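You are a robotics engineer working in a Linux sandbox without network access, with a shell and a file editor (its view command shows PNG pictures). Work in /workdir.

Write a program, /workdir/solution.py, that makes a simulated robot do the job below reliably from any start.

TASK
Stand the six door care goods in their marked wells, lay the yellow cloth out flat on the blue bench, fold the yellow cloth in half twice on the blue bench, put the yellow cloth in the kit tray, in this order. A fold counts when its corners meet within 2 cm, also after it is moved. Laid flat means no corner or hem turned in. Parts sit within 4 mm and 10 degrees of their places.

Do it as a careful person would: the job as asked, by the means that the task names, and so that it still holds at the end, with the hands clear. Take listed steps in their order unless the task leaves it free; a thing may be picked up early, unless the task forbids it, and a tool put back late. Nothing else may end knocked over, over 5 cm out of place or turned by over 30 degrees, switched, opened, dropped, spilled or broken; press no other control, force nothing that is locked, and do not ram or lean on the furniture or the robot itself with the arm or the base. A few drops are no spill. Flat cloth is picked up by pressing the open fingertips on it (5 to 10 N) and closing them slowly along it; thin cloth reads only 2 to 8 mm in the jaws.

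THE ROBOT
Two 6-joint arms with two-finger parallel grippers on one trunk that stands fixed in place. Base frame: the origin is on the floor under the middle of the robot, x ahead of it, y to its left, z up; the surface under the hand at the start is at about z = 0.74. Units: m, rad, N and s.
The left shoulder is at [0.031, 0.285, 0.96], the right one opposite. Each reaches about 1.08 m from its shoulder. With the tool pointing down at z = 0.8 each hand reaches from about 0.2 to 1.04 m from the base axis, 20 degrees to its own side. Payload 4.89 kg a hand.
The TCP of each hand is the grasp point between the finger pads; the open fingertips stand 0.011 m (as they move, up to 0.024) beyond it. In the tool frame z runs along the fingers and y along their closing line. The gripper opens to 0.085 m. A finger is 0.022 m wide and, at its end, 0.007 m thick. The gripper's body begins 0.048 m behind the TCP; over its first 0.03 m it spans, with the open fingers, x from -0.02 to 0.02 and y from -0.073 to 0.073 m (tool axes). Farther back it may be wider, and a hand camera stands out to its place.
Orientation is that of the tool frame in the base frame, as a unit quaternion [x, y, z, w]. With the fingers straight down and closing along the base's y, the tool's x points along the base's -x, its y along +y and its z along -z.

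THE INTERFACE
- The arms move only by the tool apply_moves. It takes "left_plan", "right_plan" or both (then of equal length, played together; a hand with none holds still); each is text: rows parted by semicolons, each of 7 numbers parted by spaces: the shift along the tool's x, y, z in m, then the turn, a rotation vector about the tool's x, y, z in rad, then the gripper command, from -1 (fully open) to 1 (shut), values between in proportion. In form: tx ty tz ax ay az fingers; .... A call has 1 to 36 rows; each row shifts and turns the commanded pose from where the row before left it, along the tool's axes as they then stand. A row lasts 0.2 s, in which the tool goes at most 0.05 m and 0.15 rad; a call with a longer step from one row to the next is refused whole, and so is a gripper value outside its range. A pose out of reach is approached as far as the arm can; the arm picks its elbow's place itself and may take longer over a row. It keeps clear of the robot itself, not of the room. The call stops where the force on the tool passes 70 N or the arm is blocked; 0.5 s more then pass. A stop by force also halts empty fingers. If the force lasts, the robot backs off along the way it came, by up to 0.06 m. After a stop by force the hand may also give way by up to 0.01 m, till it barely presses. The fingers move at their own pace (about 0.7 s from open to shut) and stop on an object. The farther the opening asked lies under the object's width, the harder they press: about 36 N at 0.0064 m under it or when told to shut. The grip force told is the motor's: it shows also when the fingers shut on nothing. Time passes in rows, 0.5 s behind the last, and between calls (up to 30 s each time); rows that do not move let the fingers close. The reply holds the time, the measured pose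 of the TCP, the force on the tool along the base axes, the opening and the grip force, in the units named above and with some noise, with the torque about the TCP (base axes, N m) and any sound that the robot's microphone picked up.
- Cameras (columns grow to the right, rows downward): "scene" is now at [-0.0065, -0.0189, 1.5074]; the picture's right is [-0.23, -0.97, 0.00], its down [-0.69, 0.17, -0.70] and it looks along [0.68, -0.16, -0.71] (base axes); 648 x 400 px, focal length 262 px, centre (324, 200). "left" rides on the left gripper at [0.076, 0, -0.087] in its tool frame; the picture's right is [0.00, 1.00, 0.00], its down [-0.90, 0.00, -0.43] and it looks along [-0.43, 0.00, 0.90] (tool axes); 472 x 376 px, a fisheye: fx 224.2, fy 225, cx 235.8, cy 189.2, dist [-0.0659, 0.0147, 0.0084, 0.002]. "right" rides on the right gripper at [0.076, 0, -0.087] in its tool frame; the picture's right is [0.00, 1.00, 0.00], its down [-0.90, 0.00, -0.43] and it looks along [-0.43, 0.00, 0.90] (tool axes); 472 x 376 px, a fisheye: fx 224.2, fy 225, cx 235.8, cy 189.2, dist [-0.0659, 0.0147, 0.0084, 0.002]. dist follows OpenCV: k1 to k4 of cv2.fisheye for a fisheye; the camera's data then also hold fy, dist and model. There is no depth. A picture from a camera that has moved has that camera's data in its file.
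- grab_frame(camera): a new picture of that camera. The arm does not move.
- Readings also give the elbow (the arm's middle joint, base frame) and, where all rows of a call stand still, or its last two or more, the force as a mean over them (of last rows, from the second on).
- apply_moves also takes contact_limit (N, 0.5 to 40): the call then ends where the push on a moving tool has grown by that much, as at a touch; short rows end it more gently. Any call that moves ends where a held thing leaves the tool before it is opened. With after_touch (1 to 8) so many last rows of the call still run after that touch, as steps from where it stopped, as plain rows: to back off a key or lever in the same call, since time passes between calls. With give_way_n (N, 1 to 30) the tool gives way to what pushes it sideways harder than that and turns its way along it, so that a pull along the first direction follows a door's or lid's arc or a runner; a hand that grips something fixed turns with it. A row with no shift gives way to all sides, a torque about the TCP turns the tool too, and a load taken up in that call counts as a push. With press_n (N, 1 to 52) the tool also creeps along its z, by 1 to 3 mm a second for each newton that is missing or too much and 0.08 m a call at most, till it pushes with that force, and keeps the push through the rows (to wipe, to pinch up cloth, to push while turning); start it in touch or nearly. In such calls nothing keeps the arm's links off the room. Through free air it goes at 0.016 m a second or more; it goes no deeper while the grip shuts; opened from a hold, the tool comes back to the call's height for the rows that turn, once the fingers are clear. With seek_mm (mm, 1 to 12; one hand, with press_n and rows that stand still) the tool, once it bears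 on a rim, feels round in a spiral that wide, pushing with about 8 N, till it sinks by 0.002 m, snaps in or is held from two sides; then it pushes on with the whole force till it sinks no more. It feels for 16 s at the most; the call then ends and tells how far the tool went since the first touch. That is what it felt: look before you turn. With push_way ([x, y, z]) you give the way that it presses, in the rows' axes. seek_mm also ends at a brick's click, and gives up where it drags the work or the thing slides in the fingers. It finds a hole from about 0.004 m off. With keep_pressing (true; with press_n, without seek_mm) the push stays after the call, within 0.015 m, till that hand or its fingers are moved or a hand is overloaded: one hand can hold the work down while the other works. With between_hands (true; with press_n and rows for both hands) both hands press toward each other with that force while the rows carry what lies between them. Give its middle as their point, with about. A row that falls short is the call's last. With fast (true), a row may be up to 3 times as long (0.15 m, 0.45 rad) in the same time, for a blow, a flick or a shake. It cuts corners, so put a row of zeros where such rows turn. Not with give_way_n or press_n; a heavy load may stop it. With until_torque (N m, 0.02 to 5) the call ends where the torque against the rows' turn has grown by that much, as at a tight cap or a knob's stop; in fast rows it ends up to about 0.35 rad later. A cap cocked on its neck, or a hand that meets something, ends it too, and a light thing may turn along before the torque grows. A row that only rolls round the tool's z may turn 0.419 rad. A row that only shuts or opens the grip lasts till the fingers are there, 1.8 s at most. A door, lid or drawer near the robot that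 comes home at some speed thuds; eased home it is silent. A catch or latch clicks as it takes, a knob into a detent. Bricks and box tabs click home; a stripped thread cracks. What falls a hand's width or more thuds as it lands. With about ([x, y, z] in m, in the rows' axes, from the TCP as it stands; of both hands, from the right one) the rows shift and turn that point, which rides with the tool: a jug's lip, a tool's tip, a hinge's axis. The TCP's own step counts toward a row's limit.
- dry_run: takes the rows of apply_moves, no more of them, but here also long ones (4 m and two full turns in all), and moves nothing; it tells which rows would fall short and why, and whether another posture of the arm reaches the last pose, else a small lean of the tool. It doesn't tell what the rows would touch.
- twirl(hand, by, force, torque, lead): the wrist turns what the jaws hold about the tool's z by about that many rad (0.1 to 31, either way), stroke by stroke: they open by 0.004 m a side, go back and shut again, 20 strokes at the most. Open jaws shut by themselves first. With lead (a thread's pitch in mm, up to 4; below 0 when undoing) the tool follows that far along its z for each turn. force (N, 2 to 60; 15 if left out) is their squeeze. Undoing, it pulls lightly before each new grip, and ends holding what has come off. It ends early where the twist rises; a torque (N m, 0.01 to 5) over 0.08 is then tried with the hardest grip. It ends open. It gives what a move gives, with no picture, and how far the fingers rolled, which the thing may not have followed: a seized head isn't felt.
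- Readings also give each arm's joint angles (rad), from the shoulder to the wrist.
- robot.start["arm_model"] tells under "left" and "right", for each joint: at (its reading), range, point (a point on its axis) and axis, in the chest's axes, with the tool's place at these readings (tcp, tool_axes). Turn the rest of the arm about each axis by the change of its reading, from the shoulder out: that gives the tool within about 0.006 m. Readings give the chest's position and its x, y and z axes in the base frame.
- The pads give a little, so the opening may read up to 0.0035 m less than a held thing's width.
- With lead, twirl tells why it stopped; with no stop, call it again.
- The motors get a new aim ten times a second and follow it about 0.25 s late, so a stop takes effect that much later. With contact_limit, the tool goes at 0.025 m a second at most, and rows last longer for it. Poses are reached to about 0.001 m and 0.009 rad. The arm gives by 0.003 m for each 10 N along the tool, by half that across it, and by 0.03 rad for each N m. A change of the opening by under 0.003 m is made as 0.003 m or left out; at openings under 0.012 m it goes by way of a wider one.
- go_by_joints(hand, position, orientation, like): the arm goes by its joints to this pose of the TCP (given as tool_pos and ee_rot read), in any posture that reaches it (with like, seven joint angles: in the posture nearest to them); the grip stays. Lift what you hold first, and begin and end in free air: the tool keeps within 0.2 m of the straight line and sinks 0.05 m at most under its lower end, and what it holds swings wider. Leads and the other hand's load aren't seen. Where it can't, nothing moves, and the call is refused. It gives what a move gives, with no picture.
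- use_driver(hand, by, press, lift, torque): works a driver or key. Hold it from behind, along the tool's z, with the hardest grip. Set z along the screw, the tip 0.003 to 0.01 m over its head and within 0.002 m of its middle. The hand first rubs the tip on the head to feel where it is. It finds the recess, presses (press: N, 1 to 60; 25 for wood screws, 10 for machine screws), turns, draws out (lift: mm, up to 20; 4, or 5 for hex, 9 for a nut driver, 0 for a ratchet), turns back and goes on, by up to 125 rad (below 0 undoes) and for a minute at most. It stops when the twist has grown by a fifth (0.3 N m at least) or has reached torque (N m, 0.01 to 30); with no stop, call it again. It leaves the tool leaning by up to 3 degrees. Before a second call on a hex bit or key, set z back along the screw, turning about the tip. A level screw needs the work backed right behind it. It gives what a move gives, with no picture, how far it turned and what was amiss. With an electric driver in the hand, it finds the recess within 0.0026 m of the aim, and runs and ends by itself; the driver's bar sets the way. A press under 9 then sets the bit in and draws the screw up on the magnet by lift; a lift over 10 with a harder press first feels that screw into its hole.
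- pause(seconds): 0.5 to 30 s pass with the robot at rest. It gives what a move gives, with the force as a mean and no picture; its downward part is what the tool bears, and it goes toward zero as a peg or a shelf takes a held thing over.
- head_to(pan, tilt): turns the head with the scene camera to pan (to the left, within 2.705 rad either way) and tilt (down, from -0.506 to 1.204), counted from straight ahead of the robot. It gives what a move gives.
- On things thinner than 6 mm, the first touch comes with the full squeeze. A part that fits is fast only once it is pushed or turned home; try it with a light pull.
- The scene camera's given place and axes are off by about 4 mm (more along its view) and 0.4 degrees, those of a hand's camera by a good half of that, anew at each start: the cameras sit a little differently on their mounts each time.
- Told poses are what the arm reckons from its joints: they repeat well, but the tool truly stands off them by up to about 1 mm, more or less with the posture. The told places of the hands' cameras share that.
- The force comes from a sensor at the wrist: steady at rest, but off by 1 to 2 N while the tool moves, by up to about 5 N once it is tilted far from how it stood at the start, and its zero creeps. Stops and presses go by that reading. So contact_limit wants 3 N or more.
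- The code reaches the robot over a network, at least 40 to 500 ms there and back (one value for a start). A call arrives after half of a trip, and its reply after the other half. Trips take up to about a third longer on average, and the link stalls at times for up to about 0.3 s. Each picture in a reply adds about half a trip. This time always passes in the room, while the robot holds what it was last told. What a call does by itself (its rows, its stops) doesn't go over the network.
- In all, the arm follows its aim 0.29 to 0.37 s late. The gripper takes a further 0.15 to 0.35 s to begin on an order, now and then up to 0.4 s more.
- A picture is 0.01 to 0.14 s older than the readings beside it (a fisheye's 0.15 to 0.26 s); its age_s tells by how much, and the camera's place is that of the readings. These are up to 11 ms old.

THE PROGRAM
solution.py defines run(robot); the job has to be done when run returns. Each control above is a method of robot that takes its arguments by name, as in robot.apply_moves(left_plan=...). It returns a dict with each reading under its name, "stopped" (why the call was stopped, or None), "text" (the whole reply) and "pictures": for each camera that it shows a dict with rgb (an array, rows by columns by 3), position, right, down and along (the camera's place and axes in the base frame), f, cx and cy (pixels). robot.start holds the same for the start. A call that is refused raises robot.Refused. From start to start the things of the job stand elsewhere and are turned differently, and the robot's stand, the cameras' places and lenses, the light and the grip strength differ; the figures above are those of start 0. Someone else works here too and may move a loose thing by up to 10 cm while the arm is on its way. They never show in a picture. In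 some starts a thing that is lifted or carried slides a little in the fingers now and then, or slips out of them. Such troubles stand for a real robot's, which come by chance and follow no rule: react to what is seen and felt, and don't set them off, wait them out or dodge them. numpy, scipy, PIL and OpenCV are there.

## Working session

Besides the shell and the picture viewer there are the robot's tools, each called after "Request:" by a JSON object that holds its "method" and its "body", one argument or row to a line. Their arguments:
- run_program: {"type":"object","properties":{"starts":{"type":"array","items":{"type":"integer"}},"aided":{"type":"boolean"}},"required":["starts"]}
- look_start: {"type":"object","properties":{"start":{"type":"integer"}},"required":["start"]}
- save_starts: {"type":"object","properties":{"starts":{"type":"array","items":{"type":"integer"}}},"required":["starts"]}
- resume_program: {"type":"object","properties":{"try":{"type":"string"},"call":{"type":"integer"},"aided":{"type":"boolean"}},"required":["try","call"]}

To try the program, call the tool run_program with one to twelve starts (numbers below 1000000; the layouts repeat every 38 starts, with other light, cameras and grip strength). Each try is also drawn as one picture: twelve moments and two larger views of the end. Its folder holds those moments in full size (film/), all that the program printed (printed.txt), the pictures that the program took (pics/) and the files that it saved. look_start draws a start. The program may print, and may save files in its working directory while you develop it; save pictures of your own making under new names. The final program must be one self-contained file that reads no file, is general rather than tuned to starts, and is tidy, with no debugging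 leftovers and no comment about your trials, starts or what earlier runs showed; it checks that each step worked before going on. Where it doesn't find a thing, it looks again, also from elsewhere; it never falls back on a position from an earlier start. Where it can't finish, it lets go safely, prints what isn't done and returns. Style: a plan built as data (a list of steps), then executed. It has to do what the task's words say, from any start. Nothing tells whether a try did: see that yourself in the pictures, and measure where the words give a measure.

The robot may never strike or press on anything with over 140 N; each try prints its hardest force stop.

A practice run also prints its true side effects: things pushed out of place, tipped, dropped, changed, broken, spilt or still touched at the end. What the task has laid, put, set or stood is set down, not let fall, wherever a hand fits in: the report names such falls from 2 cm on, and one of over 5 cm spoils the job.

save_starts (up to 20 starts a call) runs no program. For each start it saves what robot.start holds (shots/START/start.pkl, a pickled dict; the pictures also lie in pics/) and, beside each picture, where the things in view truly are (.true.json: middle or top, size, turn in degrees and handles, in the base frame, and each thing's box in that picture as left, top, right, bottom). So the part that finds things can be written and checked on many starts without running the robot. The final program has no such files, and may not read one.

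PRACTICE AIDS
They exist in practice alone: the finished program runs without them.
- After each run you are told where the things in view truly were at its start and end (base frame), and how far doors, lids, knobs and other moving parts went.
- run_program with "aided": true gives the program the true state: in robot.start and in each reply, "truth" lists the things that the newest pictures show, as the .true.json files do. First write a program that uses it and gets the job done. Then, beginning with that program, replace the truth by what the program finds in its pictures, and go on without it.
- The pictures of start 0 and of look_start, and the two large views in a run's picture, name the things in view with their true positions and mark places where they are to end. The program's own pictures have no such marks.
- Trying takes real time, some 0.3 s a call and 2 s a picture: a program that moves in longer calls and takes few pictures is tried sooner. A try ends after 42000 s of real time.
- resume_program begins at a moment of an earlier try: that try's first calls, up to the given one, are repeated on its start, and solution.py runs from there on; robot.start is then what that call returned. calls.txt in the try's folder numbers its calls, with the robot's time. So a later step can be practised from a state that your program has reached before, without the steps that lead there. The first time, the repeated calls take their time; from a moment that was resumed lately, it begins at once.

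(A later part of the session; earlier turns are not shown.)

```bash
cd /workdir; cat src/e_cloth.py
```

```text
CLOTH_SIDE = 0.292
FOLDED = {"wide": (0.5, 1), "long": (1, 0.5), "quarter": (0.5, 0.5)}    # depth and width, in sides
FULL_BITE = {1: 0.001, 2: 0.0017, 4: 0.00255}   # the least that the jaws read where they hold so many layers well
HEM = FRONT + 0.014     # where a fold's hems come to lie
SIDEWAYS = 1.15     # the lean at which the jaws take an edge
OVER_THE_EDGE = (0.565, 0.33, 0), (0.565, 0.20, 0), (0.70, 0.08, 0)


class Outline:
    """The cloth's silhouette on a level plane."""
    STEP = 0.001

    def __init__(self, view, z, window=(0.53, 1.09, -0.66, 0.40), least=0.004, beside=None):
        points = grid(*window, z, self.STEP)
        rgb = cv2.GaussianBlur(view.sample(points), (0, 0), 1.0)
        yellow = is_yellow(rgb) | (view.sample(points, view.pale_yellow) > 0.5) & (points[..., 0] > FRONT + 0.004)
        if beside:
            yellow &= ~ndimage.binary_dilation(beside.ground(points) > BENCH, iterations=15)
        labels, count = ndimage.label(ndimage.binary_closing(ndimage.binary_opening(yellow, iterations=2), iterations=4))
        if not count:
            raise Trouble("the cloth is not in view")
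        core = labels == 1 + np.argmax(np.bincount(labels.ravel())[1:])
        inner, outer = ndimage.binary_erosion(core, iterations=3), ~ndimage.binary_dilation(core, iterations=8)
        tint = rgb @ [0.5, 0.5, -1]
        halfway = sum(tint[tuple(ndimage.distance_transform_edt(~zone, return_distances=False, return_indices=True))]
                      for zone in (inner, outer)) / 2
        mask = ndimage.binary_fill_holes(ndimage.binary_dilation(inner, iterations=8, mask=tint > halfway))
        self.inside, self.depths = points[mask][:, :2], ndimage.distance_transform_edt(mask)[mask] * self.STEP
        self.area = len(self.inside) * self.STEP ** 2 / CLOTH_SIDE ** 2
        if self.area < least:
            raise Trouble("the cloth is not in view")
        self.middle = self.inside.mean(0)
        rim = max(cv2.findContours(mask.astype(np.uint8), cv2.RETR_EXTERNAL, cv2.CHAIN_APPROX_NONE)[0], key=len)[:, 0]
        self.rim = points[rim[:, 1], rim[:, 0], :2]
        self.fit_sides()

    def fit_sides(self):
        """Corners run near left, far left, far right, near right; side k goes from corner k to the next."""
        self.tips = np.array([self.rim[np.argmax(self.rim @ way)] for way in ((-1, 1), (1, 1), (1, -1), (-1, -1))])
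        lines, self.waves = [], []
        for k in range(4):
            a, b = self.tips[k], self.tips[(k + 1) % 4]
            along = (self.rim - a) @ (b - a) / max((b - a) @ (b - a), 1e-9)
            out = across(unit(b - a + 1e-9))
            edge = self.rim[(abs(along - 0.5) < 0.42) & ((self.rim - self.middle) @ out > 0)]
            edge = edge if len(edge) > 5 else np.array([a, b])
            line = cv2.fitLine(np.float32(edge * 1000), cv2.DIST_HUBER, 2, 0.01, 0.01).ravel().astype(float)
            normal = across(line[:2])
            lines.append((normal, normal @ line[2:] / 1000))
            self.waves.append(np.abs(edge @ normal - lines[-1][1]).max())
        self.corners = np.array([np.linalg.lstsq([lines[k - 1][0], lines[k][0]], [lines[k - 1][1], lines[k][1]], rcond=None)[0]
                                 for k in range(4)])
        self.lengths = np.linalg.norm(np.roll(self.corners, -1, 0) - self.corners, axis=1)
        self.blunt = np.array([np.linalg.norm(self.rim - c, axis=1).min() for c in self.corners])

    def shape(self, slack=1.0):
        if self.area > 1 - 0.015 * slack and self.lengths.min() > CLOTH_SIDE - 0.008 * slack and self.blunt.max() < 0.015:
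            return "flat"
        for name, sides in FOLDED.items():
            if np.allclose(self.lengths / CLOTH_SIDE, 2 * sides, atol=0.1) and self.blunt.max() < 0.02 and max(self.waves) < 0.015:
                return name
        return "loose"

    def is_heap(self):
        return self.area < 0.42 or np.linalg.norm(self.tips[0] - self.tips[3]) < 0.15

    def is_pack(self):
        """Whether it lies in flat layers, which slide as one where they are dragged."""
        return self.area * CLOTH_SIDE ** 2 > 0.84 * np.prod(cv2.minAreaRect(np.float32(self.rim))[1])

    def can_overhang(self):
        """Whether its near edge is wide enough for both hands, with enough cloth behind it to stay on the bench."""
        edge = self.tips[0] - self.tips[3]
        return np.linalg.norm(edge) > (0.17 if self.is_pack() else 0.11) and (self.tips[0] - self.middle) @ across(unit(edge)) > 0.06

    def has_side_turned_in(self):
        return self.lengths[[0, 2]].min() > CLOTH_SIDE - 0.025 and self.lengths[[1, 3]].max() < CLOTH_SIDE - 0.015

    def near_corners(self):
        """Left and right. A flat cloth's are placed by its whole square, a sharp one by its sides, a ragged one by its tip."""
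        if self.shape(1.5) == "flat":
            a, b, c, d = self.corners
            half = unit(a + b - c - d + across(b + c - a - d)) * CLOTH_SIDE / 2
            return [self.corners.mean(0) + across(half) + s * half for s in (1, -1)]
        return [self.corners[k] if np.linalg.norm(self.corners[k] - self.tips[k]) < 0.006 else self.tips[k] for k in (0, 3)]

    def inset(self, start, way, most):
        """How far a finger has to go this way from the start to stand well on the cloth."""
        well_on = self.inside[self.depths > 0.006]
        return next((far for far in np.arange(0.018, most, 0.004)
                     if np.linalg.norm(well_on - start - far * way, axis=1).min() < self.STEP), 0.018)

    def end_spots(self, inset):
        """Left and right: the outermost places of a heap's near end that lie this far inside it and clear of the leaflet."""
        x, y = self.inside.T
        inner = self.inside[(self.depths > inset) & (x < np.interp(y, (0, 0.08), (0.86, 0.79)))]
        way = unit(inner[inner[:, 0] < inner[:, 0].min() + 0.04].mean(0) - self.middle - 0.05 * X[:2])
        end = inner[inner @ way > (inner @ way).max() - 0.05]
        return np.array([end[np.argmax(end @ (way + 1.5 * side))] for side in (-across(way), across(way))])

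    def far_spots(self):
        """Left and right: places well inside the far end of its broad part."""
        inner = self.inside[self.depths > 0.018]
        rows = [inner[abs(inner[:, 0] - x) < self.STEP / 2] for x in np.unique(inner[:, 0]) if FRONT + 0.02 < x < 0.846]
        row = [row for row in rows if len(row) > 0.7 * max(map(len, rows))][-7:][0]
        return row[[np.argmax(row[:, 1]), np.argmin(row[:, 1])]]


def find_cloth(view, z, tray):
    """The cloth beside the tray, or else in it."""
    try:
        return Outline(view, z, least=0.08, beside=tray)
    except Trouble:
        return Outline(view, z, least=0.08)


def on_bench(spots, margin):
    return np.maximum(spots, (FRONT + margin, -np.inf))


def splay_for(span):
    """How far the wrists have to lean apart where the fingertips are this far from their middle."""
    return (np.interp(span, (0.03, 0.055, 0.087, 0.09), (0.35, 0.22, 0.22, 0)),) * 2


def check_grip(rig, least=0.0006):
    if min(rig.width(h) for h in HANDS) < least:
        raise Trouble("a hand has missed the cloth or a layer of it")


class Pair:
    """Both hands side by side. xy is the middle between the fingertips, span runs from there to the left ones.

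    height counts from the bench, lean points the fingers ahead, splay leans each wrist away from the other,
    turn swings the whole pair to the left, and alike puts both cameras on the left instead of outside.
    """

    def __init__(self, rig, left, right, **state):
        self.rig = rig
        self.bite = 0.0     # how far from the hem's edge the fingertips hold it
        span = (np.asarray(left) - right) / 2
        self.state = dict(xy=np.asarray(left) - span, span=span, height=0.13, lean=0.0, splay=(0.0, 0.0),
                          turn=0.0, alike=False, gap=0.0) | state

    @staticmethod
    def pose(hand, xy, span, height, lean, splay, turn, alike, gap):
        line = at(heading(np.clip(np.arctan2(span[1], span[0]), 1.15, np.pi - 1.15) + turn))
        out = SIDE[hand] * line
        tilt = Rot.from_rotvec(-lean * line) * Rot.from_rotvec(np.cross(Z, out) * splay[hand == "right"])
        camera = line if alike else out
        R = tilt.as_matrix() @ np.column_stack([camera, np.cross(camera, Z), -Z])
        tips = at(xy, BENCH + height) + SIDE[hand] * Rot.from_euler("z", turn).apply(at(span))
        return tips - R[:, 2] * tip_reach(gap), R, gap

    def go(self, *stations, **options):
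        ways = {h: [] for h in HANDS}
        for station in stations:
            self.state.update(station)
            for h in HANDS:
                ways[h].append(self.pose(h, **self.state))
        return self.rig.move(ways, **options)

    def follow(self, y, *stations, **options):
        """Stations given as (x, height, lean)."""
        self.go(*[dict(xy=(x, y), height=height, lean=lean) for x, height, lean in stations], **options)

    def set_gap(self, gap):
        self.rig.set_gap(HANDS, gap)
        self.state["gap"] = gap

    def squared(self, slack=0.001):
        """The span that the hands have now, turned along y."""
        left, right = (p + R[:, 2] * tip_reach(0) for p, R in (self.rig.pose(h) for h in HANDS))
        return Y[:2] * (np.linalg.norm((left - right)[:2]) / 2 - slack)

    def pinch(self):
        """Presses the open fingertips on the cloth and closes them slowly."""
        self.go(dict(height=0.05), dict(height=0.01))
        self.rig.hold_still(HANDS, 4, press_n=7)
        finish(self.rig.hold_still, HANDS, 4, gap=0.0, press_n=7)
        self.state["gap"] = 0.0
        for hand in HANDS:
            if self.rig.now[hand + "_grasp_force"] < 12:
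                self.rig.set_gap([hand], self.rig.width(hand) + 0.004)
                self.rig.set_gap([hand], 0.0)
        check_grip(self.rig)

    def drag(self, left, right, height=0.002, rows=3):
        """Presses the shut fingertips on the cloth and slides them to these places."""
        self.go(dict(gap=0.0), dict(height=0.03))
        self.go(dict(height=height), speed=0.1)
        press = dict(press_n=4, push_way=(-self.rig.aim["right"][1][2]).round(3).tolist())
        self.rig.hold_still(HANDS, rows, **press)
        self.rig.move({h: [(self.rig.aim[h][0] + at(goal - self.state["xy"] - SIDE[h] * self.state["span"]),)]
                       for h, goal in zip(HANDS, (left, right))}, speed=0.06, **press)
        self.go(dict(xy=(left + right) / 2, span=(left - right) / 2, height=0.05))

    def scoop(self, overhang, comb):
        """Lifts the hem that droops over the bench's edge with the lower fingers, on an arc, and shuts the jaws on it.
        Half shut, they first run outward along it by comb, which lays curled corners out."""
        y, span, face = self.state["xy"][1], self.state["span"], FRONT - 0.0025 - 0.011 * np.sin(max(self.state["splay"]))

        def lower_tip(back, height, gap=0.06):
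            return dict(xy=(face - back + gap / 2 * np.cos(SIDEWAYS), y), height=height + gap / 2 * np.sin(SIDEWAYS),
                        span=span - comb * Y[:2], gap=gap, lean=SIDEWAYS)

        self.go(dict(xy=(FRONT - 0.03, y), height=0.13, lean=0.5, gap=0.06), lower_tip(0.045, 0.05), lower_tip(0.045, -0.034))
        for back in (0.0035, 0.007, 0.009):
            arc = max(back, min(overhang - 0.01, 0.008))
            self.go(lower_tip(0.02, -0.034), lower_tip(0, -0.034), speed=0.1)
            self.go(lower_tip(0, -0.02), lower_tip(arc, -0.006), lower_tip(arc, 0), lower_tip(back, 0.004), speed=0.05)
            if DEV: PEEK("gup")
            self.go(lower_tip(back, 0.004, 0.014), rows=7)
            if comb:
                self.set_gap(0.007)
                finish(self.go, dict(span=span), speed=0.02)
            self.set_gap(0.0)
            if max(self.rig.width(h) for h in HANDS) < 0.0065 or back > 0.008:
                break
            self.set_gap(0.06)
        self.bite = self.state["xy"][0] - FRONT + overhang - 0.002

    def stretch(self):
        """Pulls the held edge taut."""
        self.go(dict(span=(CLOTH_SIDE / 2 + 0.04) * Y[:2]), contact_limit=3)
        check_grip(self.rig)
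        span = self.squared(0.003)
        self.state.update(span=span, splay=(0, 0) if span[1] > 0.1 else (0.25, 0.25))

    def loosen(self, gap):
        self.set_gap(max(gap, *(self.rig.width(h) + 0.008 for h in HANDS)))

    def slide_off(self, gap, outward):
        """Opens a little and slides the hands apart, off the cloth, so that their pulls on it cancel."""
        self.loosen(gap)
        self.go(dict(span=self.state["span"] + outward * Y[:2], height=self.state["height"] + 0.007), speed=0.06)

    def withdraw(self, gap=0.04):
        """Draws the fingers back along their length, opens them to this gap and lifts them."""
        self.rig.move({h: [(self.rig.aim[h][0] - 0.05 * self.rig.aim[h][1][:, 2],)] for h in HANDS}, speed=0.12)
        self.set_gap(gap)
        self.rig.move({h: [(self.rig.aim[h][0] + 0.05 * Z,)] for h in HANDS})


def lies_in_tray(job):
    return np.linalg.norm(job.cloth.middle - job.tray.point(*Tray.BAY)[:2]) < 0.035


def survey(job, x=0.76, y=LANE, top=0.001, height=0.29):
    """Looks at the cloth from above this place, or from where it turns out to be, and notes its shape."""
    rig = job.rig
    for elsewhere in (LANE - 0.24, LANE + 0.08, LANE):
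        rig.move({"left": [(np.array([0.60, LANE + 0.27, 0.96]), upright(-np.pi / 2), 0.05)],
                  "right": [(np.array([x, y, BENCH + height]), upright(np.pi / 2), OPEN)]})
        view = rig.look("right")
        with suppress(Trouble):
            job.cloth = find_cloth(view, BENCH + top, job.tray)
            if DEV: show(job.cloth)
            elsewhere = min(job.cloth.middle[1], LANE + 0.08)
            if abs(elsewhere - y) < 0.11:
                job.shape = job.shape if lies_in_tray(job) else job.cloth.shape(1 if job.attempt < 2 else 1.5)
                return job.cloth
        y = elsewhere
    raise Trouble("the cloth is not in view")


def drag_back(job):
    """Drags a cloth that hangs over the bench's edge farther on to the bench, till its near edge shows."""
    for _ in range(4):
        if job.cloth.inside[:, 0].min() > FRONT - 0.002:
            return
        if DEV: tag("gback")
        pair = Pair(job.rig, *job.cloth.far_spots())
        xy, span = pair.state["xy"], max(pair.state["span"][1], 0.021) * Y[:2]
        pair.state.update(span=span, splay=splay_for(span[1]))
        pair.go(dict(xy=np.minimum(xy, (0.75, np.inf)), span=np.maximum(span, 0.09 * Y[:2])), dict(xy=xy, span=span))
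        goal = xy + [0.045, np.clip(LANE - xy[1], 0, 0.04)]
        pair.drag(goal + span, goal - span, rows=7)
        survey(job, 0.7)
    raise Trouble("the cloth still hangs over the bench's edge")


def expect(job, shape):
    if job.shape != shape:
        raise Trouble(f"the cloth lies {job.shape}, not {shape}")


def pinch_and_draw(pair):
    """Pinches the cloth, pulls the pinches apart and draws the cloth over the bench's front edge."""
    pair.pinch()
    pair.go(dict(height=0.08), dict(xy=(0.68, LANE), height=0.33, span=pair.squared()), dict(turn=0.0))
    pair.stretch()
    pair.follow(LANE, *OVER_THE_EDGE, (0.87, 0.04, 0.15), (0.87, 0.02, 0.15), speed=0.2)
    pair.loosen(0.03)
    pair.withdraw(OPEN)


def reach_over_heap(job, inset, gap):
    """Brings the hands over two places near a heap's end, with room left between the fingers."""
    above = np.clip(job.cloth.middle + [-0.04, 0.04], (0.62, -0.3), (0.82, 0.0))
    spots = survey(job, *above, top=0.012, height=0.24).end_spots(inset + 0.003 * (job.pulls % 3))
    pair = Pair(job.rig, *on_bench(spots, 0.02), splay=(0.35, 0.35), gap=gap)
    xy, span = pair.state["xy"], np.maximum(pair.state["span"] - 0.01 * Y[:2], (-np.inf, 0.021))
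    pair.go(dict(xy=np.minimum(xy, (0.75, np.inf)), span=(span[1] + 0.07) * Y[:2]), dict(xy=xy, span=span))
    job.pulls += 1
    return pair


def pull_apart(job):
    """Drags the two sides of a heap's near end apart and toward the bench's front."""
    pair = reach_over_heap(job, 0.014, 0.0)
    x = max(FRONT + 0.06, pair.state["xy"][0] - 0.1)
    pair.drag(np.array([x, LANE + 0.115]), np.array([x, LANE - 0.115]), height=0.006, rows=7)
    job.ragged = True


def lift_heap(job):
    """Lets a heap that does not come apart fall open by its own weight."""
    pair = reach_over_heap(job, 0.014, 0.045)
    pair.go(dict(span=np.maximum(pair.state["span"] + 0.007 * Y[:2], (-np.inf, 0.023))))
    pinch_and_draw(pair)


def draw_by_side(job):
    """Takes the cloth by its right side, so that hems turned in at the sides come to lie near and far."""
    far, front = job.cloth.corners[2:]
    line = unit(front - far)
    spots = front - 0.022 * line - 0.028 * across(line), far + 0.022 * line - 0.028 * across(line)
    pair = Pair(job.rig, *spots, splay=(0.15, 0.0), turn=np.pi / 2, alike=True, gap=0.045)
    pair.state["span"] = -across(pair.state["span"])
    pair.go(dict(xy=(0.72, LANE), height=0.2, turn=0.0), dict(xy=np.mean(spots, 0), height=0.13, turn=np.pi / 2))
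    pinch_and_draw(pair)


def lane_for(half):
    """Where a cloth of this half width is worked on."""
    return LANE + max(0, CLOTH_SIDE / 2 - half) / 2


def take_near_edge(job, overhang, layers=1, alike=False):
    """Drags the near edge out over the bench's front edge and takes it there by its ends."""
    left, right = job.cloth.near_corners()
    overhang += 0.003 * (job.attempt % 3)
    half, line = np.linalg.norm(left - right) / 2, unit(left - right)
    middle, most = (left + right) / 2 - across(line) * (overhang + 0.016), min(half - 0.05, 0.06)
    offsets = [s * (half - job.cloth.inset(middle + s * half * line, -s * line, most)) for s in (1, -1)]
    pair = Pair(job.rig, *on_bench([middle + offset * line for offset in offsets], 0.01), splay=splay_for(half - 0.018))
    goal = np.array([FRONT + 0.014, np.clip(middle[1], lane_for(half) - 0.015, lane_for(half) + 0.015)])
    pair.drag(*[goal + offset * Y[:2] for offset in offsets])
    if DEV: print("INSETS", np.round(half - np.abs(offsets), 3), "half", round(half, 3)); DEV("gdrag")
    pair.state.update(xy=goal, span=(half - 0.015) * Y[:2], alike=alike)
    pair.scoop(overhang, 0.014 * (layers == 1 and half > 0.12))
    if DEV: print("BITE", pair.bite, pair.state["xy"][0]); DEV("gbit")
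    check_grip(job.rig, FULL_BITE[layers])
    return pair


def hang(pair, y):
    pair.follow(y, (0.60, 0.09, 0.9), (0.70, 0.33, 0.0))
    check_grip(pair.rig)


def lay_out(pair):
    """Lets go of the drawn cloth's far hem and wipes it down."""
    check_grip(pair.rig)
    pair.loosen(0.016)
    pair.follow(LANE, (0.908, 0.018, 0.25), speed=0.08)
    pair.go(dict(gap=0.04, height=0.04), dict(xy=(0.86, LANE), height=0.12))


def draw_out(job):
    """Hangs the cloth by its near corners and draws it back on to the bench over the front edge."""
    pair = take_near_edge(job, 0.022 if job.ragged else 0.014)
    job.ragged = False
    hang(pair, LANE)
    if pair.state["span"][1] < CLOTH_SIDE / 2 - 0.018:
        pair.stretch()
    pair.follow(LANE, *OVER_THE_EDGE, (0.855, 0.07, 0.0), (0.875, 0.03, 0.05), speed=0.18)
    lay_out(pair)


def close_corners(job):
    """Looks at the near corners from straight above. Gives where they begin and how much the blunter one lacks."""
    left, right = job.cloth.near_corners()
    Pair(job.rig, left - 0.035 * Y[:2], right + 0.035 * Y[:2], height=0.11, gap=0.05).go({})
    ends, lacks = [], []
    for hand, k, (x, y) in zip(HANDS, (0, 3), (left, right)):
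        window = x - 0.03, x + 0.075, *sorted((y + 0.03 * SIDE[hand], y - 0.075 * SIDE[hand]))
        part = Outline(job.rig.look(hand), BENCH + 0.001, window)
        ends.append(part.corners[k] + part.blunt[k] * unit(job.cloth.middle - part.corners[k]))
        lacks.append(part.blunt[k])
    if DEV: print("CLOSE", np.round(ends, 4).tolist(), np.round(lacks, 4))
    return ends, max(lacks)


def smooth_corners(job, ends):
    """Strokes the near corners outward, just clear of the cloth; a rise on the way turns a flap up and over."""
    def inside(distance, height):
        left, right = (end + distance * unit(job.cloth.middle - end) for end in ends)
        return dict(xy=(left + right) / 2, span=(left - right) / 2, height=height)

    pair = Pair(job.rig, *ends)
    pair.go(inside(0.035, 0.08), inside(0.035, 0.03))
    pair.go(inside(0.035, 0.006), speed=0.05)
    pair.go(inside(0.018, 0.006), inside(0.01, 0.009), inside(0, 0.006), inside(-0.012, 0.003), speed=0.02)
    pair.go(inside(-0.012, 0.08))


def lies_flat(job):
    """Looks at the cloth, then closely at its near corners, and smooths them where they curl. A corner that
    three more draws have not opened is left as it is."""
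    survey(job)
    drag_back(job)
    if job.shape != "flat":
        return False
    if DEV: tag("close")
    ends, lack = close_corners(job)
    if lack > 0.007:
        smooth_corners(job, ends)
        if DEV: tag("smoothed")
        survey(job)
        ends, lack = close_corners(job)
    sharp = lack < (0.007 if job.redraws else 0.0045) and job.cloth.blunt[1:3].max() < 0.007
    stuck = job.shape == "flat" and job.redraws > 2
    if not sharp:
        print("Not done well: a corner of the cloth stays turned in" if stuck else "a corner of the cloth is not flat yet")
    return stuck or job.shape == "flat" and sharp


def remedy(job):
    """A fresh heap is pulled apart. After that the cloth is drawn by an edge, or lifted where that gains nothing."""
    cloth, (last, area) = job.cloth, job.tried
    if last in (None, pull_apart) and job.pulls < 3 and cloth.is_heap() and not cloth.is_pack():
        return pull_apart
    if last in (draw_out, draw_by_side) and abs(cloth.area - area) < 0.03 and cloth.area < 0.55:
        return lift_heap
    if cloth.has_side_turned_in() and not cloth.is_heap() and np.all(cloth.corners[2] < (0.93, LANE)):
        return draw_by_side
    return draw_out if cloth.can_overhang() else lift_heap


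def spread(job):
    """Works on the cloth as its outline calls for, till it lies flat."""
    for _ in range(3):
        if lies_flat(job):
            return
        job.redraws += job.shape == "flat"
        way = remedy(job)
        job.tried = way, job.cloth.area
        if DEV: tag("g"); print('ACT', way.__name__)
        way(job)
        if DEV: tag("r")
    if not lies_flat(job):
        raise Trouble("the cloth does not lie flat yet")


def draw_on(pair):
    """Hangs the cloth from the held hem and draws it just on to the bench."""
    y = lane_for(pair.state["span"][1] + 0.015)
    hang(pair, y)
    pair.follow(y, *OVER_THE_EDGE, (HEM + 0.2, 0.055, 0), speed=0.18)
    pair.follow(y, (HEM + CLOTH_SIDE - pair.bite - 0.015, 0.05, 0), speed=0.1)


def hem_margins(pair):
    """How far the drawn cloth's side edges stand out beyond the left and the right hand, just behind the fingers."""
    (x, y), margins = pair.state["xy"], []
    for hand in HANDS:
        grip, margin = y + SIDE[hand] * pair.state["span"][1], 0.018
        with suppress(Trouble):
            strip = Outline(pair.rig.look(hand), BENCH + 0.018, (x - 0.045, x - 0.025, grip - 0.07, grip + 0.07), 0.001)
            margin = max(SIDE[hand] * (strip.inside[:, 1] - grip))
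        margins.append(margin)
    if DEV: print("MARGINS", np.round(np.array(margins) * 1000, 1))
    return margins


def double_over(pair):
    """Brings the drawn cloth's held hem back over the other. Gives that one's ends."""
    rig, span, y = pair.rig, pair.state["span"][1], pair.state["xy"][1]
    pair.follow(y, (HEM + 0.216, 0.10, 0.2), (HEM + 0.146, 0.12, 0.45), (HEM + 0.05, 0.06, 1.05), speed=0.12)
    check_grip(rig)
    below = []
    for hand, corner in zip(HANDS, (0, 3)):
        due = tip = np.array([HEM, y + SIDE[hand] * (span + 0.015)])
        with suppress(Trouble):
            tip = Outline(rig.look(hand), BENCH, (HEM - 0.03, HEM + 0.08, due[1] - 0.05, due[1] + 0.05)).tips[corner]
        if DEV: print("BELOW", tip, "due", due)
        below.append(due + np.clip(tip - due, -0.025, 0.025))
    return np.array(below)


def lay_hem(pair, left, right):
    """Lays the held hem down between these places and lets go."""
    goal = (left + right) / 2 + pair.bite * X[:2]
    pair.go(dict(xy=goal + [0.015, 0], height=0.032, lean=1.1, span=unit(left - right) * pair.state["span"][1]),
            dict(xy=goal, height=0.021), speed=0.08)
    pair.loosen(0.012)
    pair.withdraw()
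    pair.go(dict(xy=(0.6, LANE), height=0.18, span=0.14 * Y[:2], lean=0.0, splay=(0, 0)))


def first_fold(job):
    """Folds the cloth in half. Where its hem sits askew in the jaws, it is laid out again, with the other hem near."""
    if DEV: tag("gf1")
    pair = take_near_edge(job, 0.017)
    draw_on(pair)
    left, right = hem_margins(pair)
    if min(left, right) < 0.0135 and job.attempt < 3:
        pair.follow(LANE, (0.875, 0.03, 0.05), speed=0.1)
        lay_out(pair)
        raise Trouble("the hem sits askew in the jaws")
    lay_hem(pair, *(double_over(pair) - [0.003, np.clip((left - right) / 2, -0.015, 0.015)]))
    if DEV: tag("fold1")
    survey(job, 0.66, top=0.003)
    expect(job, "wide")


def turn_lengthwise(job):
    """Lifts the once folded cloth by its paired corners and lays it down with a short side along the front edge."""
    if DEV: tag("gturn")
    pair = take_near_edge(job, 0.017, layers=2, alike=True)
    x, y = FRONT + pair.state["span"][1] + 0.02, LANE - 0.016
    pair.follow(pair.state["xy"][1], (0.60, 0.07, 0.9), (0.68, 0.18, 0.45), speed=0.18)
    pair.go(*[dict(xy=(x, y + 0.05 * k), turn=k * np.pi / 6) for k in (1, 2, 3)])
    check_grip(job.rig)
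    pair.go(*[dict(xy=(x, y + back), height=height, lean=lean)
              for back, height, lean in ((0.15, 0.14, 0.45), (0.11, 0.115, 0.45), (0.05, 0.065, 0.5), (0, 0.018, 0.6))], speed=0.12)
    check_grip(job.rig)
    pair.slide_off(0.014, 0.03)
    pair.go(dict(xy=(x, y - 0.012), height=0.045, lean=0.2), speed=0.08)
    pair.go(dict(xy=(x, y + 0.02), height=0.14, gap=0.04, span=0.145 * Y[:2]), dict(xy=(0.68, LANE), height=0.18, turn=0.0, lean=0.0))
    if DEV: tag("fold1t")
    survey(job, 0.66, top=0.003)
    expect(job, "long")


def second_fold(job):
    """Folds by the free corners, on the right. A lower half that is too wide shows that its layers have shifted."""
    if DEV: tag("gf2")
    pair = take_near_edge(job, 0.018, layers=2)
    draw_on(pair)
    left, right = double_over(pair)
    if left[1] - right[1] > CLOTH_SIDE / 2 + 0.005:
        print("Not done well: the cloth's layers have shifted, so its corners may not meet")
    lay_hem(pair, np.array([left[0], right[1] + CLOTH_SIDE / 2 - 0.002]), right)
    if DEV: tag("fold2")
    survey(job, 0.61, LANE + 0.04, top=0.004, height=0.2)
    expect(job, "quarter")


def stow(job):
    """Lifts the folded cloth by its corners and lays it in the tray's bay, the crease first."""
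    if lies_in_tray(job):
        return
    if DEV: tag("gstow")
    pair = take_near_edge(job, 0.021, layers=4)
    pair.follow(pair.state["xy"][1], (0.60, 0.07, 0.9), (0.68, 0.2, 0.8), speed=0.15)
    x, y, _ = job.tray.point(*Tray.BAY)
    pair.follow(y, (x + 0.02, 0.2, 0.8), (x + 0.1, 0.18, 0.8), speed=0.15)
    check_grip(job.rig)
    pair.follow(y, (x + 0.1, 0.15, 0.8), (x + 0.06, 0.115, 0.7), (x - 0.005, 0.06, 0.6), (x - 0.055, 0.022, 0.6), speed=0.12)
    pair.slide_off(0.016, 0.027)
    if DEV: DEV("gslid")
    pair.withdraw()
    pair.go(dict(xy=(0.66, y + 0.13), height=0.18, span=0.12 * Y[:2], lean=0.3, splay=(0.1, 0)))
    if DEV: tag("end")
    survey(job, x, y, top=0.016, height=0.2)
    if not lies_in_tray(job):
        raise Trouble("the cloth does not lie in the tray")


def regain_cloth(job):
    """After a mishap: a cloth that hangs from a hand is drawn on to the bench, and one that overhangs is dragged back."""
    rig = job.rig
    tips = [p + R[:, 2] * tip_reach(rig.gap[h]) for h in HANDS for p, R in [rig.pose(h)]]
    pair = Pair(rig, tips[0][:2], tips[1][:2], splay=(0.3, 0.3), alike=attitude(rig.pose("right")[1])[2] < np.pi / 4)
    holding = [SIDE[h] for h, tip in zip(HANDS, tips) if rig.gap[h] == 0 and rig.width(h) > 0.0006 and tip[2] > BENCH + 0.08]
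    if holding:
        span = np.clip(pair.squared(), 0, 0.14 if len(holding) == 2 else 0.06)
        y = max(LANE - sum(holding) * span[1], job.tray.middle[1] + Tray.HALF[1] + 0.06 + span[1])
        pair.go(dict(xy=(0.70, y), height=0.33, span=span))
        pair.follow(y, *OVER_THE_EDGE, (0.87, 0.02, 0.15))
    if min(rig.aim[h][0][2] for h in HANDS) < BENCH + 0.15:
        with suppress(Trouble):
            pair.loosen(0.03)
            pair.withdraw()
    survey(job, 0.7)
    drag_back(job)
```

```bash
cd /workdir; cat src/f_plan.py; grep -n "def \|^class " src/a_view.py src/b_rig.py src/c_find.py src/d_goods.py
```

```text
MISHAPS = (Trouble, ValueError, IndexError, cv2.error)     # the last three: a picture shows too little to measure


@dataclass(frozen=True)
class Step:
    name: str
    act: object
    recover: object = None  # what makes ready for another try
    tries: int = 3
    needs: str = None       # the cloth's shape that the step starts from
    respread: bool = False  # whether the cloth is spread and folded anew where the tries run out


PLAN = [
    Step("find the tray's wells", find_wells),
    Step("find the goods", find_goods),
    *[Step(f"stand good {number} of 6 in its well", stand_next_good, regain_good, 8) for number in range(1, 7)],
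    Step("slide the tray aside", make_room, let_go_of_tray, needs="loose"),
    Step("lay the cloth out flat", spread, regain_cloth, 7),
    Step("fold the cloth in half", first_fold, regain_cloth, 5, "flat"),
    Step("turn the cloth lengthwise", turn_lengthwise, regain_cloth, 4, "wide", respread=True),
    Step("fold the cloth in half again", second_fold, regain_cloth, 4, "long", respread=True),
    Step("slide the tray near", bring_tray_near, let_go_of_tray, needs="quarter"),
    Step("put the cloth in the tray", stow, regain_cloth, 4, "quarter", respread=True),
    Step("bring the tray to its own place", put_tray_back, let_go_of_tray),
]


def perform(job, step):
    """Tries a step till it is done or the cloth no longer lies as it needs. False where the tries run out."""
    for job.attempt in range(step.tries):
        try:
            if DEV: tag(step.act.__name__.split("_")[-1])
            if job.attempt and step.recover:
                step.recover(job)
            if step.needs in (None, job.shape):
                step.act(job)
            return True
        except MISHAPS as trouble:
            print(f"{step.name}: {trouble}")
    with suppress(*MISHAPS):
        if step.recover:
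            step.recover(job)
    return False


def let_go(job):
    """Puts down a good that is still held and lifts both hands clear."""
    with suppress(Trouble):
        if job.held is not None and holds_good(job):
            set_down(job)
    for hand in HANDS:
        with suppress(Trouble):
            job.rig.rise(hand, TRAVEL)


def run(robot):
    job, number, needs = Job(robot), 0, [step.needs for step in PLAN]
    for _ in range(len(PLAN) + 12):
        if not perform(job, PLAN[number]):
            if not PLAN[number].respread:
                break
            job.shape = "loose"
        number = number + 1 if needs[number] in (None, job.shape) else needs.index(job.shape)
        if number == len(PLAN):
            break
    if number < len(PLAN):
        print("Not done:", "; ".join(step.name for step in PLAN[number:]))
    let_go(job)
src/a_view.py:20:class Trouble(Exception):
src/a_view.py:24:def unit(v):
src/a_view.py:28:def dot(a, b):
src/a_view.py:32:def at(xy, z=0.0):
src/a_view.py:36:def across(v):
src/a_view.py:41:def heading(angle):
src/a_view.py:45:class View:
src/a_view.py:48:    def __init__(self, pic, mount=np.zeros(6)):
src/a_view.py:64:    def mounted(self, mount):
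src/a_view.py:69:    def pixels(self, points):
src/a_view.py:77:    def shows(self, points):
src/a_view.py:82:    def sample(self, points, image=None):
src/a_view.py:90:def grid(x0, x1, y0, y1, z, step):
src/b_rig.py:3:def upright(yaw=0.0):
src/b_rig.py:8:def attitude(R):
src/b_rig.py:16:def orientation(tilt_x, tilt_y, yaw):
src/b_rig.py:20:def tip_reach(gap):
src/b_rig.py:25:def posture(hand, p, R):
src/b_rig.py:34:def finish(move, *aims, **options):
src/b_rig.py:42:class Rig:
src/b_rig.py:45:    def __init__(self, robot):
src/b_rig.py:52:    def pose(self, hand):
src/b_rig.py:55:    def width(self, hand):
src/b_rig.py:58:    def look(self, camera):
src/b_rig.py:62:    def move(self, ways, speed=0.22, rows=1, **options):
src/b_rig.py:84:    def play(self, tracks, options):
src/b_rig.py:107:    def hold_still(self, hands, rows, gap=None, **options):
src/b_rig.py:110:    def rise(self, hand, z):
src/b_rig.py:114:    def set_gap(self, hands, gap):
src/c_find.py:9:class Good:
src/c_find.py:25:def colour_gaps(rgb):
src/c_find.py:31:def sticks_by_colour(colours):
src/c_find.py:40:def is_yellow(rgb):
src/c_find.py:45:def ring(angles):
src/c_find.py:49:def near(xy, radius, step, z):
src/c_find.py:53:def outline(good, feet, axes, eye):
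src/c_find.py:72:def edge_score(view, points, outward, reach=0.002):
src/c_find.py:78:def best_shift(view, points, outward):
src/c_find.py:91:def colour_zone(view, good, others=0.0):
src/c_find.py:97:def is_clear(points, others):
src/c_find.py:101:def locate(views, good, feet, others):
src/c_find.py:120:def pinpoint(view, good, guess):
src/c_find.py:133:def stick_colour(views, foot):
src/c_find.py:138:class Tray:
src/c_find.py:145:    def __init__(self, view):
src/c_find.py:160:    def point(self, x, y, z=0.0):
src/c_find.py:163:    def ground(self, points):
src/c_find.py:172:def rest(good, tray, places, axes):
src/c_find.py:182:def changed(before, after):
src/c_find.py:189:def find_pose(views, masks, good, tray, places):
src/c_find.py:197:    def draw(count):
src/c_find.py:221:def find_well(view, good, guess):
src/c_find.py:234:def fit_mount(sightings):
src/c_find.py:236:    def misses(mount):
src/d_goods.py:10:class Job:
src/d_goods.py:13:    def __init__(self, robot):
src/d_goods.py:29:    def elsewhere(self):
src/d_goods.py:33:    def gate(self):
src/d_goods.py:37:    def hand_for(self, p):
src/d_goods.py:41:    def way_from(self, p):
src/d_goods.py:48:    def others(self):
src/d_goods.py:52:def park(job, hand):
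src/d_goods.py:59:def look_round(rig, hand, p):
src/d_goods.py:68:def look_into_tray(job):
src/d_goods.py:73:def find_tray(job):
src/d_goods.py:85:def find_wells(job):
src/d_goods.py:104:def find_goods(job):
src/d_goods.py:120:def free_turn(job, foot, liked):
src/d_goods.py:122:    def room(yaw):
src/d_goods.py:134:def holds_good(job):
src/d_goods.py:138:def held_foot(job):
src/d_goods.py:143:def reach_over(job, hand, p, R):
src/d_goods.py:150:def grip(job, foot, tips, depth):
src/d_goods.py:166:def take(job, hand):
src/d_goods.py:178:def carry(job, feet, R=None, speed=0.12, **options):
src/d_goods.py:188:def bring(job, way, R, bulk=0.0):
src/d_goods.py:199:def lower(job, foot):
src/d_goods.py:203:def release(job):
src/d_goods.py:211:def set_down(job):
src/d_goods.py:217:def leave_at_gate(job, *way):
src/d_goods.py:222:def seat(job):
src/d_goods.py:244:def stand_next_good(job):
src/d_goods.py:246:    def distance(good):
src/d_goods.py:262:def search_tray(job):
src/d_goods.py:268:def search_bench(job, xy):
src/d_goods.py:277:def search(job, lost):
src/d_goods.py:287:def stance_over(job, foot, axis):
src/d_goods.py:295:def roll_clear(job, foot, axis):
src/d_goods.py:299:    def blocked(side):
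src/d_goods.py:319:def stand_up(job, foot, axis):
src/d_goods.py:332:def find_again(job):
src/d_goods.py:347:def regain_good(job):
src/d_goods.py:366:def slide_tray(job, limit):
src/d_goods.py:391:def make_room(job):
src/d_goods.py:395:def bring_tray_near(job):
src/d_goods.py:400:def put_tray_back(job):
src/d_goods.py:404:def let_go_of_tray(job):
```

```bash
cd /workdir; cat dev/ld.py; echo ------; cat dev/verify.py; echo ------; cat dev/verify2.py; echo ------; cat dev/zoom.py; echo -----; cat src/a_view.py; ls runs | sed 's/_start.*//' | uniq -c | tr '\n' ' '
```

```text
import sys,glob,pickle,os,numpy as np
sys.path.insert(0,'/workdir/dev')
from vis import ortho,save
np.set_printoptions(precision=4,suppress=True,linewidth=220)
def source(*names):
    ns={'DEV':None}; exec(''.join(open(f'/workdir/src/{n}.py').read() for n in names),ns); return ns
def pics(pat): return [dict(pickle.load(open(f,'rb')),file=f.split('runs/')[1]) for f in sorted(glob.glob('/workdir/runs/'+pat))]
def starts(run): return sorted(int(d.split('start')[-1]) for d in glob.glob(f'/workdir/runs/{run}_start*'))
def things(p): return {t['name']:t for t in p['truth'] or [] if 'centre' in t}
------
# verify.py RUN starts... : top views of the flat / folded / stowed cloth from the program's own pictures -> pics/m.png
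import sys,glob,json,numpy as np,cv2
sys.path.insert(0,'/workdir'); import solution as S
run=sys.argv[1]; rows=[]
for s in sys.argv[2:]:
    seq=[]
    for f in sorted(glob.glob(f'/workdir/runs/{run}_start{s}/pics/*_right.json'),key=lambda f:int(f.split('/')[-1].split('_')[0])):
        p=json.load(open(f)); z=p['position'][2]
        if abs(p['right'][0]+1)>.02 or not (abs(z-1.117)<.006 or abs(z-1.027)<.004): continue
        p['rgb']=cv2.imread(f[:-4]+'png')[...,::-1]; v=S.View(p)
        try: o=S.Outline(v,.743,least=.08)
        except S.Trouble: continue
        seq.append((f.split('/')[-1][:3],o.shape(1.5),v,o))
    names=[q[1] for q in seq]; w=max(i for i,n in enumerate(names) if n=='wide')
    pick=[seq[w-1],seq[w],seq[-2],seq[-1]]; ims=[]
    print(s,' '.join(n[:2] for n in names))
    for k,(n,sh,v,o) in enumerate(pick):
        if k<3: print('    ',n,sh,'area %.3f'%o.area,'sides',(o.lengths*1000).round(),'corner lack',(o.blunt*1000).round(),'near x',o.corners[[0,3],0].round(3))
        cx,cy=(o.middle if k<3 else (.795,-.33)); h=.175 if k in(0,1,3) else .12
        im=np.clip(v.sample(S.grid(cx-h,cx+h-1e-6,cy-h,cy+h-1e-6,.743 if k<3 else .755,2*h/235)),0,255).astype(np.uint8)[::-1,::-1,::-1].copy()
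        cv2.putText(im,f'{s} {sh if k<3 else "end"}',(3,13),0,.45,(255,255,255),1); ims.append(im[:235,:235])
    rows.append(np.hstack(ims))
if len(rows)%2: rows.append(0*rows[0])
cv2.imwrite('/workdir/pics/m.png',np.vstack([np.hstack(rows[i:i+2]) for i in range(0,len(rows),2)]))
------
# close views of both near corners (and the far hem) at the accepted flat state -> pics/m.png
import sys,glob,json,numpy as np,cv2
sys.path.insert(0,'/workdir'); import solution as S
def view(f):
    p=json.load(open(f)); p['rgb']=cv2.imread(f[:-4]+'png')[...,::-1]; return S.View(p)
ims=[]
for s,n in zip(range(112,124),(375,383,348,384,528,403,404,419,368,381,435,420)):
    fs=sorted(glob.glob(f'/workdir/runs/044_start{s}/pics/*.json')); i=[k for k,f in enumerate(fs) if f.split('/')[-1].startswith(str(n))][0]
    o=S.Outline(view(fs[i]),.741,least=.08); out=[]
    for f,k,sd in zip(fs[i+1:i+3],(0,3),(1,-1)):
        v=view(f); x,y=o.corners[k]
        part=S.Outline(v,.741,(x-.03,x+.075,*sorted((y+.03*sd,y-.075*sd)))); out.append(round(part.blunt[k]*1000))
        cx,cy=x+.02,y-.02*sd; h=.04
        im=np.clip(v.sample(S.grid(cx-h,cx+h,cy-h,cy+h,.741,2*h/230)),0,255).astype(np.uint8)[::-1,::-1,::-1][:228,:228].copy()
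        cv2.putText(im,f'{s} {f.split("/")[-1][:-5]}',(3,13),0,.45,(0,0,0),1); ims.append(im)
    print(s,out)
cv2.imwrite('/workdir/pics/m.png',np.vstack([np.hstack(ims[i:i+8]) for i in range(0,24,8)]))
im=cv2.imread('/workdir/runs/044_start116/pics/528_right.png'); cv2.imwrite('/workdir/pics/n.png',cv2.resize(im[20:240,120:360],None,fx=3,fy=3,interpolation=cv2.INTER_CUBIC))
------
# zoom.py corner half per files : crops round the true corner -> pics/m.png
import sys,pickle,cv2,numpy as np
sys.path.insert(0,'/workdir/dev'); from vis import project
k,h,per=map(int,sys.argv[1:4]); ims=[]
for f in sys.argv[4:]:
    p=pickle.load(open(f,'rb')); c=[t for t in p['truth'] if t['name']=='yellow cloth']
    if not c: continue
    for q in ('position','right','down','along','dist'): p[q]=np.array(p[q])
    u,v=project(p,np.array(c[0]['own_corners'][k])); S=420
    M=np.array([[S/2/h,0,S/2-u*S/2/h],[0,S/2/h,S/2-v*S/2/h]])
    im=cv2.warpAffine(p['rgb'][...,:3][...,::-1].copy(),M,(S,S),flags=cv2.INTER_CUBIC); cv2.circle(im,(S//2,S//2),3,(0,0,255),1)
    cv2.putText(im,f.split('/')[-1][:22],(3,14),0,.5,(255,255,255),1); ims.append(im)
while len(ims)%per: ims.append(0*ims[0])
cv2.imwrite('/workdir/pics/m.png',np.vstack([np.hstack(ims[i:i+per]) for i in range(0,len(ims),per)]))
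-----
"""Packs the door care kit: six goods into their wells, then the cloth, spread, folded twice and laid in the tray."""
from contextlib import suppress
from dataclasses import dataclass

import cv2
import numpy as np
from scipy import ndimage, optimize
from scipy.spatial.transform import Rotation as Rot

HANDS = ("left", "right")
SIDE = {"left": 1, "right": -1}
OTHER = {"left": "right", "right": "left"}
X, Y, Z = np.eye(3)
OPEN = 0.085
BENCH = 0.74
FRONT = 0.59
BENCH_COLOUR = np.array([115.0, 135.0, 170.0])


class Trouble(Exception):
    """A step did not do what it should."""


def unit(v):
    return np.asarray(v, float) / np.linalg.norm(v, axis=-1, keepdims=True)


def dot(a, b):
    return np.sum(a * b, -1, keepdims=True)


def at(xy, z=0.0):
    return np.array([xy[0], xy[1], z], float)


def across(v):
    """The level direction a quarter turn to the left of v."""
    return np.array([-v[1], v[0]])


def heading(angle):
    return np.array([np.cos(angle), np.sin(angle)])


class View:
    """A picture with its camera's geometry, its colours balanced on the blue bench."""

    def __init__(self, pic, mount=np.zeros(6)):
        self.rgb = np.ascontiguousarray(pic["rgb"][..., :3]).astype(np.float32)
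        self.told = np.array(pic["position"], float), np.array([pic["right"], pic["down"], pic["along"]], float)
        self.origin, self.axes = self.mounted(mount)
        self.focal = np.array([pic["f"], pic.get("fy", pic["f"])], float)
        self.centre = np.array([pic["cx"], pic["cy"]], float)
        self.dist = None if pic.get("dist") is None else np.array(pic["dist"], float)
        blurred = cv2.GaussianBlur(self.rgb, (0, 0), 0.8)
        self.pale_yellow = np.float32((blurred[..., :2].min(-1) > 243) & (blurred[..., 2] < 243))     # where red and green are clipped
        bench = self.sample(grid(0.62, 1.06, -0.62, 0.46, BENCH, 0.005)).reshape(-1, 3)
        bench = bench[(bench[:, 2] > 1.08 * bench[:, 0]) & (bench[:, 2] > 60)]
        if len(bench) > 50:
            usual, glare = np.median(bench, 0), np.clip((self.rgb - 225) / 30, 0, 1)
            self.rgb *= np.float32(BENCH_COLOUR / usual if usual[2] < 245 else 0.75)
            self.rgb += glare * (self.rgb.max(-1, keepdims=True) - self.rgb)

    def mounted(self, mount):
        """The camera's place and axes where it sits off its told ones by this shift and turn."""
        origin, axes = self.told
        return origin + mount[:3] @ axes, Rot.from_rotvec(mount[3:]).as_matrix() @ axes

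    def pixels(self, points):
        q = (np.asarray(points, float) - self.origin) @ self.axes.T
        if self.dist is None:
            return self.centre + self.focal * q[..., :2] / np.maximum(q[..., 2:], 1e-6)
        r = np.linalg.norm(q[..., :2], axis=-1, keepdims=True) + 1e-12
        angle = np.arctan2(r, q[..., 2:])
        return self.centre + self.focal * q[..., :2] / r * angle * np.polyval([*self.dist[::-1], 1], angle ** 2)

    def shows(self, points):
        """Which points lie in the picture, clear of its round border and of the gripper."""
        u, v = np.moveaxis(self.pixels(points) - self.centre, -1, 0)
        return (v > 12 - self.centre[1]) & (np.hypot(u, v) < 215) & (v < np.where(abs(u) < 60, 110, 25))

    def sample(self, points, image=None):
        """The picture's colours at an array of points (two or more leading axes)."""
        uv = self.pixels(points).astype(np.float32)
        flat = uv.reshape(len(uv), -1, 2)
        found = cv2.remap(self.rgb if image is None else image, flat[..., 0], flat[..., 1], cv2.INTER_LINEAR)
        return found.reshape(uv.shape[:-1] + found.shape[2:])


def grid(x0, x1, y0, y1, z, step):
    gx, gy = np.meshgrid(np.arange(x0, x1, step), np.arange(y0, y1, step), indexing="ij")
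    return np.stack([gx, gy, np.full_like(gx, z)], -1)
      1 003       2 004       8 005      12 006       1 007       1 008       1 009       1 010       1 011       1 012      12 013       1 014       1 015       1 016      12 017      12 018      12 019      12 020      12 021      12 022      12 023      12 024       1 025       1 026      12 027       1 028       1 029       1 030       1 031      12 032      12 033       1 034      12 035       8 036       1 037       1 038       1 039       1 040       1 041       6 042       5 043      12 044      12 045      12 046      12 047       1 048      12 049       1 050      12 051      12 052      12 053      12 054      12 055      12 056      12 057      12 058      12 059 
```

```bash
cd /workdir; ls runs/059_start182; ls runs/059_start182/pics | grep png | tail -40 | tr '\n' ' '; tail -5 runs/059_start182/calls.txt | cut -c1-250; cat src/b_rig.py; sed -n 36,46p src/c_find.py
```

```text
calls.txt
film
film.png
pics
printed.txt
solution.py
234_right.png 239_left.png 251_left.png 254_left.png 257_left.png 260_left.png 274_right.png 281_right.png 291_right.png 294_right.png 297_right.png 301_left.png 313_left.png 316_left.png 320_left.png 323_left.png 336_right.png 343_right.png 353_right.png 362_right.png 366_right.png 369_right.png 378_right.png 401_right.png 422_right.png 425_left.png 427_right.png 445_left.png 447_right.png 450_left.png 452_right.png 461_right.png 483_right.png 499_left.png 501_right.png 511_right.png 514_right.png 523_right.png 546_right.png 549_right.png 489 1013.1 s pause
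490 1013.5 s grab_frame
491 1017.5 s apply_moves
492 1018.9 s pause
493 1019.2 s grab_frame


def upright(yaw=0.0):
    """Fingers straight down; at yaw 0 they close along y and the camera is on the robot's side."""
    return Rot.from_euler("z", yaw).as_matrix() @ np.diag([-1.0, 1.0, -1.0])


def attitude(R):
    """An orientation as tilt about x and y and yaw; between two of these the wrist never passes its stop."""
    axis = np.cross(-Z, R[:, 2])
    tilt = axis / np.sinc(np.arctan2(np.linalg.norm(axis), -R[2, 2]) / np.pi)
    camera = Rot.from_rotvec(-tilt).apply(R[:, 0])
    return np.array([*tilt[:2], np.arctan2(-camera[1], -camera[0])])


def orientation(tilt_x, tilt_y, yaw):
    return Rot.from_rotvec([tilt_x, tilt_y, 0]).as_matrix() @ upright(yaw)


def tip_reach(gap):
    """How far the fingertips stand beyond the TCP at this opening."""
    return 0.011 + 0.013 * (1 - (gap / OPEN) ** 2.2)


def posture(hand, p, R):
    """The shoulder's pan in this pose, and how much farther the arm could stretch."""
    wrist = np.asarray(p, float) - 0.242 * R[:, 2] - [0.06, 0.42 * SIDE[hand], 0.96]
    pan = np.arctan2(wrist[1], wrist[0]) + SIDE[hand] * np.arcsin(min(1.0, 0.134 / np.hypot(*wrist[:2])))
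    normal = at(across(heading(pan)))
    wrist = wrist - 0.1 * unit(np.cross(R[:, 2], normal))
    return pan, 0.8165 - np.linalg.norm(wrist - normal * (wrist @ normal))


def finish(move, *aims, **options):
    """A move of jaws without a firm hold, taken up again if it is stopped: what slides in them can pass for a slip."""
    try:
        move(*aims, **options)
    except Trouble:
        move(*aims, **options)


class Rig:
    """Moves the hands through poses given in the base frame."""

    def __init__(self, robot):
        self.robot = robot
        self.now = robot.start
        self.aim = {h: self.pose(h) for h in HANDS}
        self.gap = {h: OPEN for h in HANDS}
        self.mount = {h: np.zeros(6) for h in HANDS}

    def pose(self, hand):
        return np.array(self.now[hand + "_tool_pos"], float), Rot.from_quat(self.now[hand + "_ee_rot"]).as_matrix()

    def width(self, hand):
        return self.now[hand + "_grip_width"]

    def look(self, camera):
        self.robot.pause(seconds=0.5)
        return View(self.robot.grab_frame(camera=camera)["pictures"][camera], self.mount[camera])

    def move(self, ways, speed=0.22, rows=1, **options):
        """ways: for each hand its stations (position, orientation, opening); None keeps a value."""
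        last = {h: (*self.aim[h], self.gap[h]) for h in ways}
        tracks = {h: [] for h in ways}
        for leg in zip(*ways.values()):
            goals = {h: [old if new is None else new for old, new in zip(last[h], (*station, None, None, None))]
                     for h, station in zip(ways, leg)}
            turns = {h: attitude(goals[h][1]) - attitude(last[h][1]) for h in ways}
            count = int(np.ceil(max([rows] + [(np.hypot(*turn[:2]) + abs(turn[2])) / 0.145 for turn in turns.values()]
                                    + [np.linalg.norm(goals[h][0] - last[h][0]) / (0.2 * speed) for h in ways]) - 1e-6))
            for h in ways:
                (p0, R0, g0), (p1, R1, g1) = last[h], goals[h]
                tracks[h] += [(p0 + (p1 - p0) * s, orientation(*attitude(R0) + turns[h] * s), g0 + (g1 - g0) * s)
                              for s in np.arange(1, count + 1) / count]
                last[h] = (np.array(p1, float), R1, g1)
        total = len(next(iter(tracks.values())))
        for first in range(0, total, 35):
            part = {h: track[first:first + 35] for h, track in tracks.items()}
            if not self.play({h: track + track[-1:] * (not options) for h, track in part.items()}, options):
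                return False
        return True

    def play(self, tracks, options):
        """Runs one call. False where it ended at a touch that was asked for; any other stop is trouble."""
        plans = {}
        for h, track in tracks.items():
            (p0, R0), rows = self.aim[h], []
            for p, R, gap in track:
                row = [*(R0.T @ (p - p0)), *Rot.from_matrix(R0.T @ R).as_rotvec(), np.clip(1 - 2 * gap / OPEN, -1, 1)]
                rows.append(" ".join(f"{v:.6f}" for v in row))
                p0, R0 = p, R
            plans[h + "_plan"] = ";".join(rows)
        try:
            self.now = self.robot.apply_moves(**plans, **options)
        except self.robot.Refused as refusal:
            raise Trouble(f"a move was refused: {refusal}")
        for h, track in tracks.items():
            self.aim[h], self.gap[h] = self.pose(h), track[-1][2]
        stopped, off = self.now["stopped"], max(np.linalg.norm(self.aim[h][0] - tracks[h][-1][0]) for h in tracks)
        if stopped and "contact_limit" in options:
            return False
        if stopped or (off > 0.015 and "press_n" not in options):
            raise Trouble(stopped or "a hand fell short of its aim")
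        return True

    def hold_still(self, hands, rows, gap=None, **options):
        self.move({h: [(None, None, gap)] for h in hands}, rows=rows, **options)

    def rise(self, hand, z):
        if self.aim[hand][0][2] < z - 0.005:
            self.move({hand: [(at(self.aim[hand][0], z),)]})

    def set_gap(self, hands, gap):
        finish(self.move, {h: [(None, None, gap), ()] for h in hands})
    ranks = [*sorted(light, key=lambda k: r[k] / b[k]), red, brown]
    return [STICKS[ranks.index(k)] for k in range(4)]


def is_yellow(rgb):
    r, g, b = np.moveaxis(rgb, -1, 0)
    return (2 * g - r - b > 0.17 * g + 4) & (r > 1.25 * b) & (b < 0.72 * g)


def ring(angles):
    return np.stack([np.cos(angles), np.sin(angles), np.zeros_like(angles)], -1)
```

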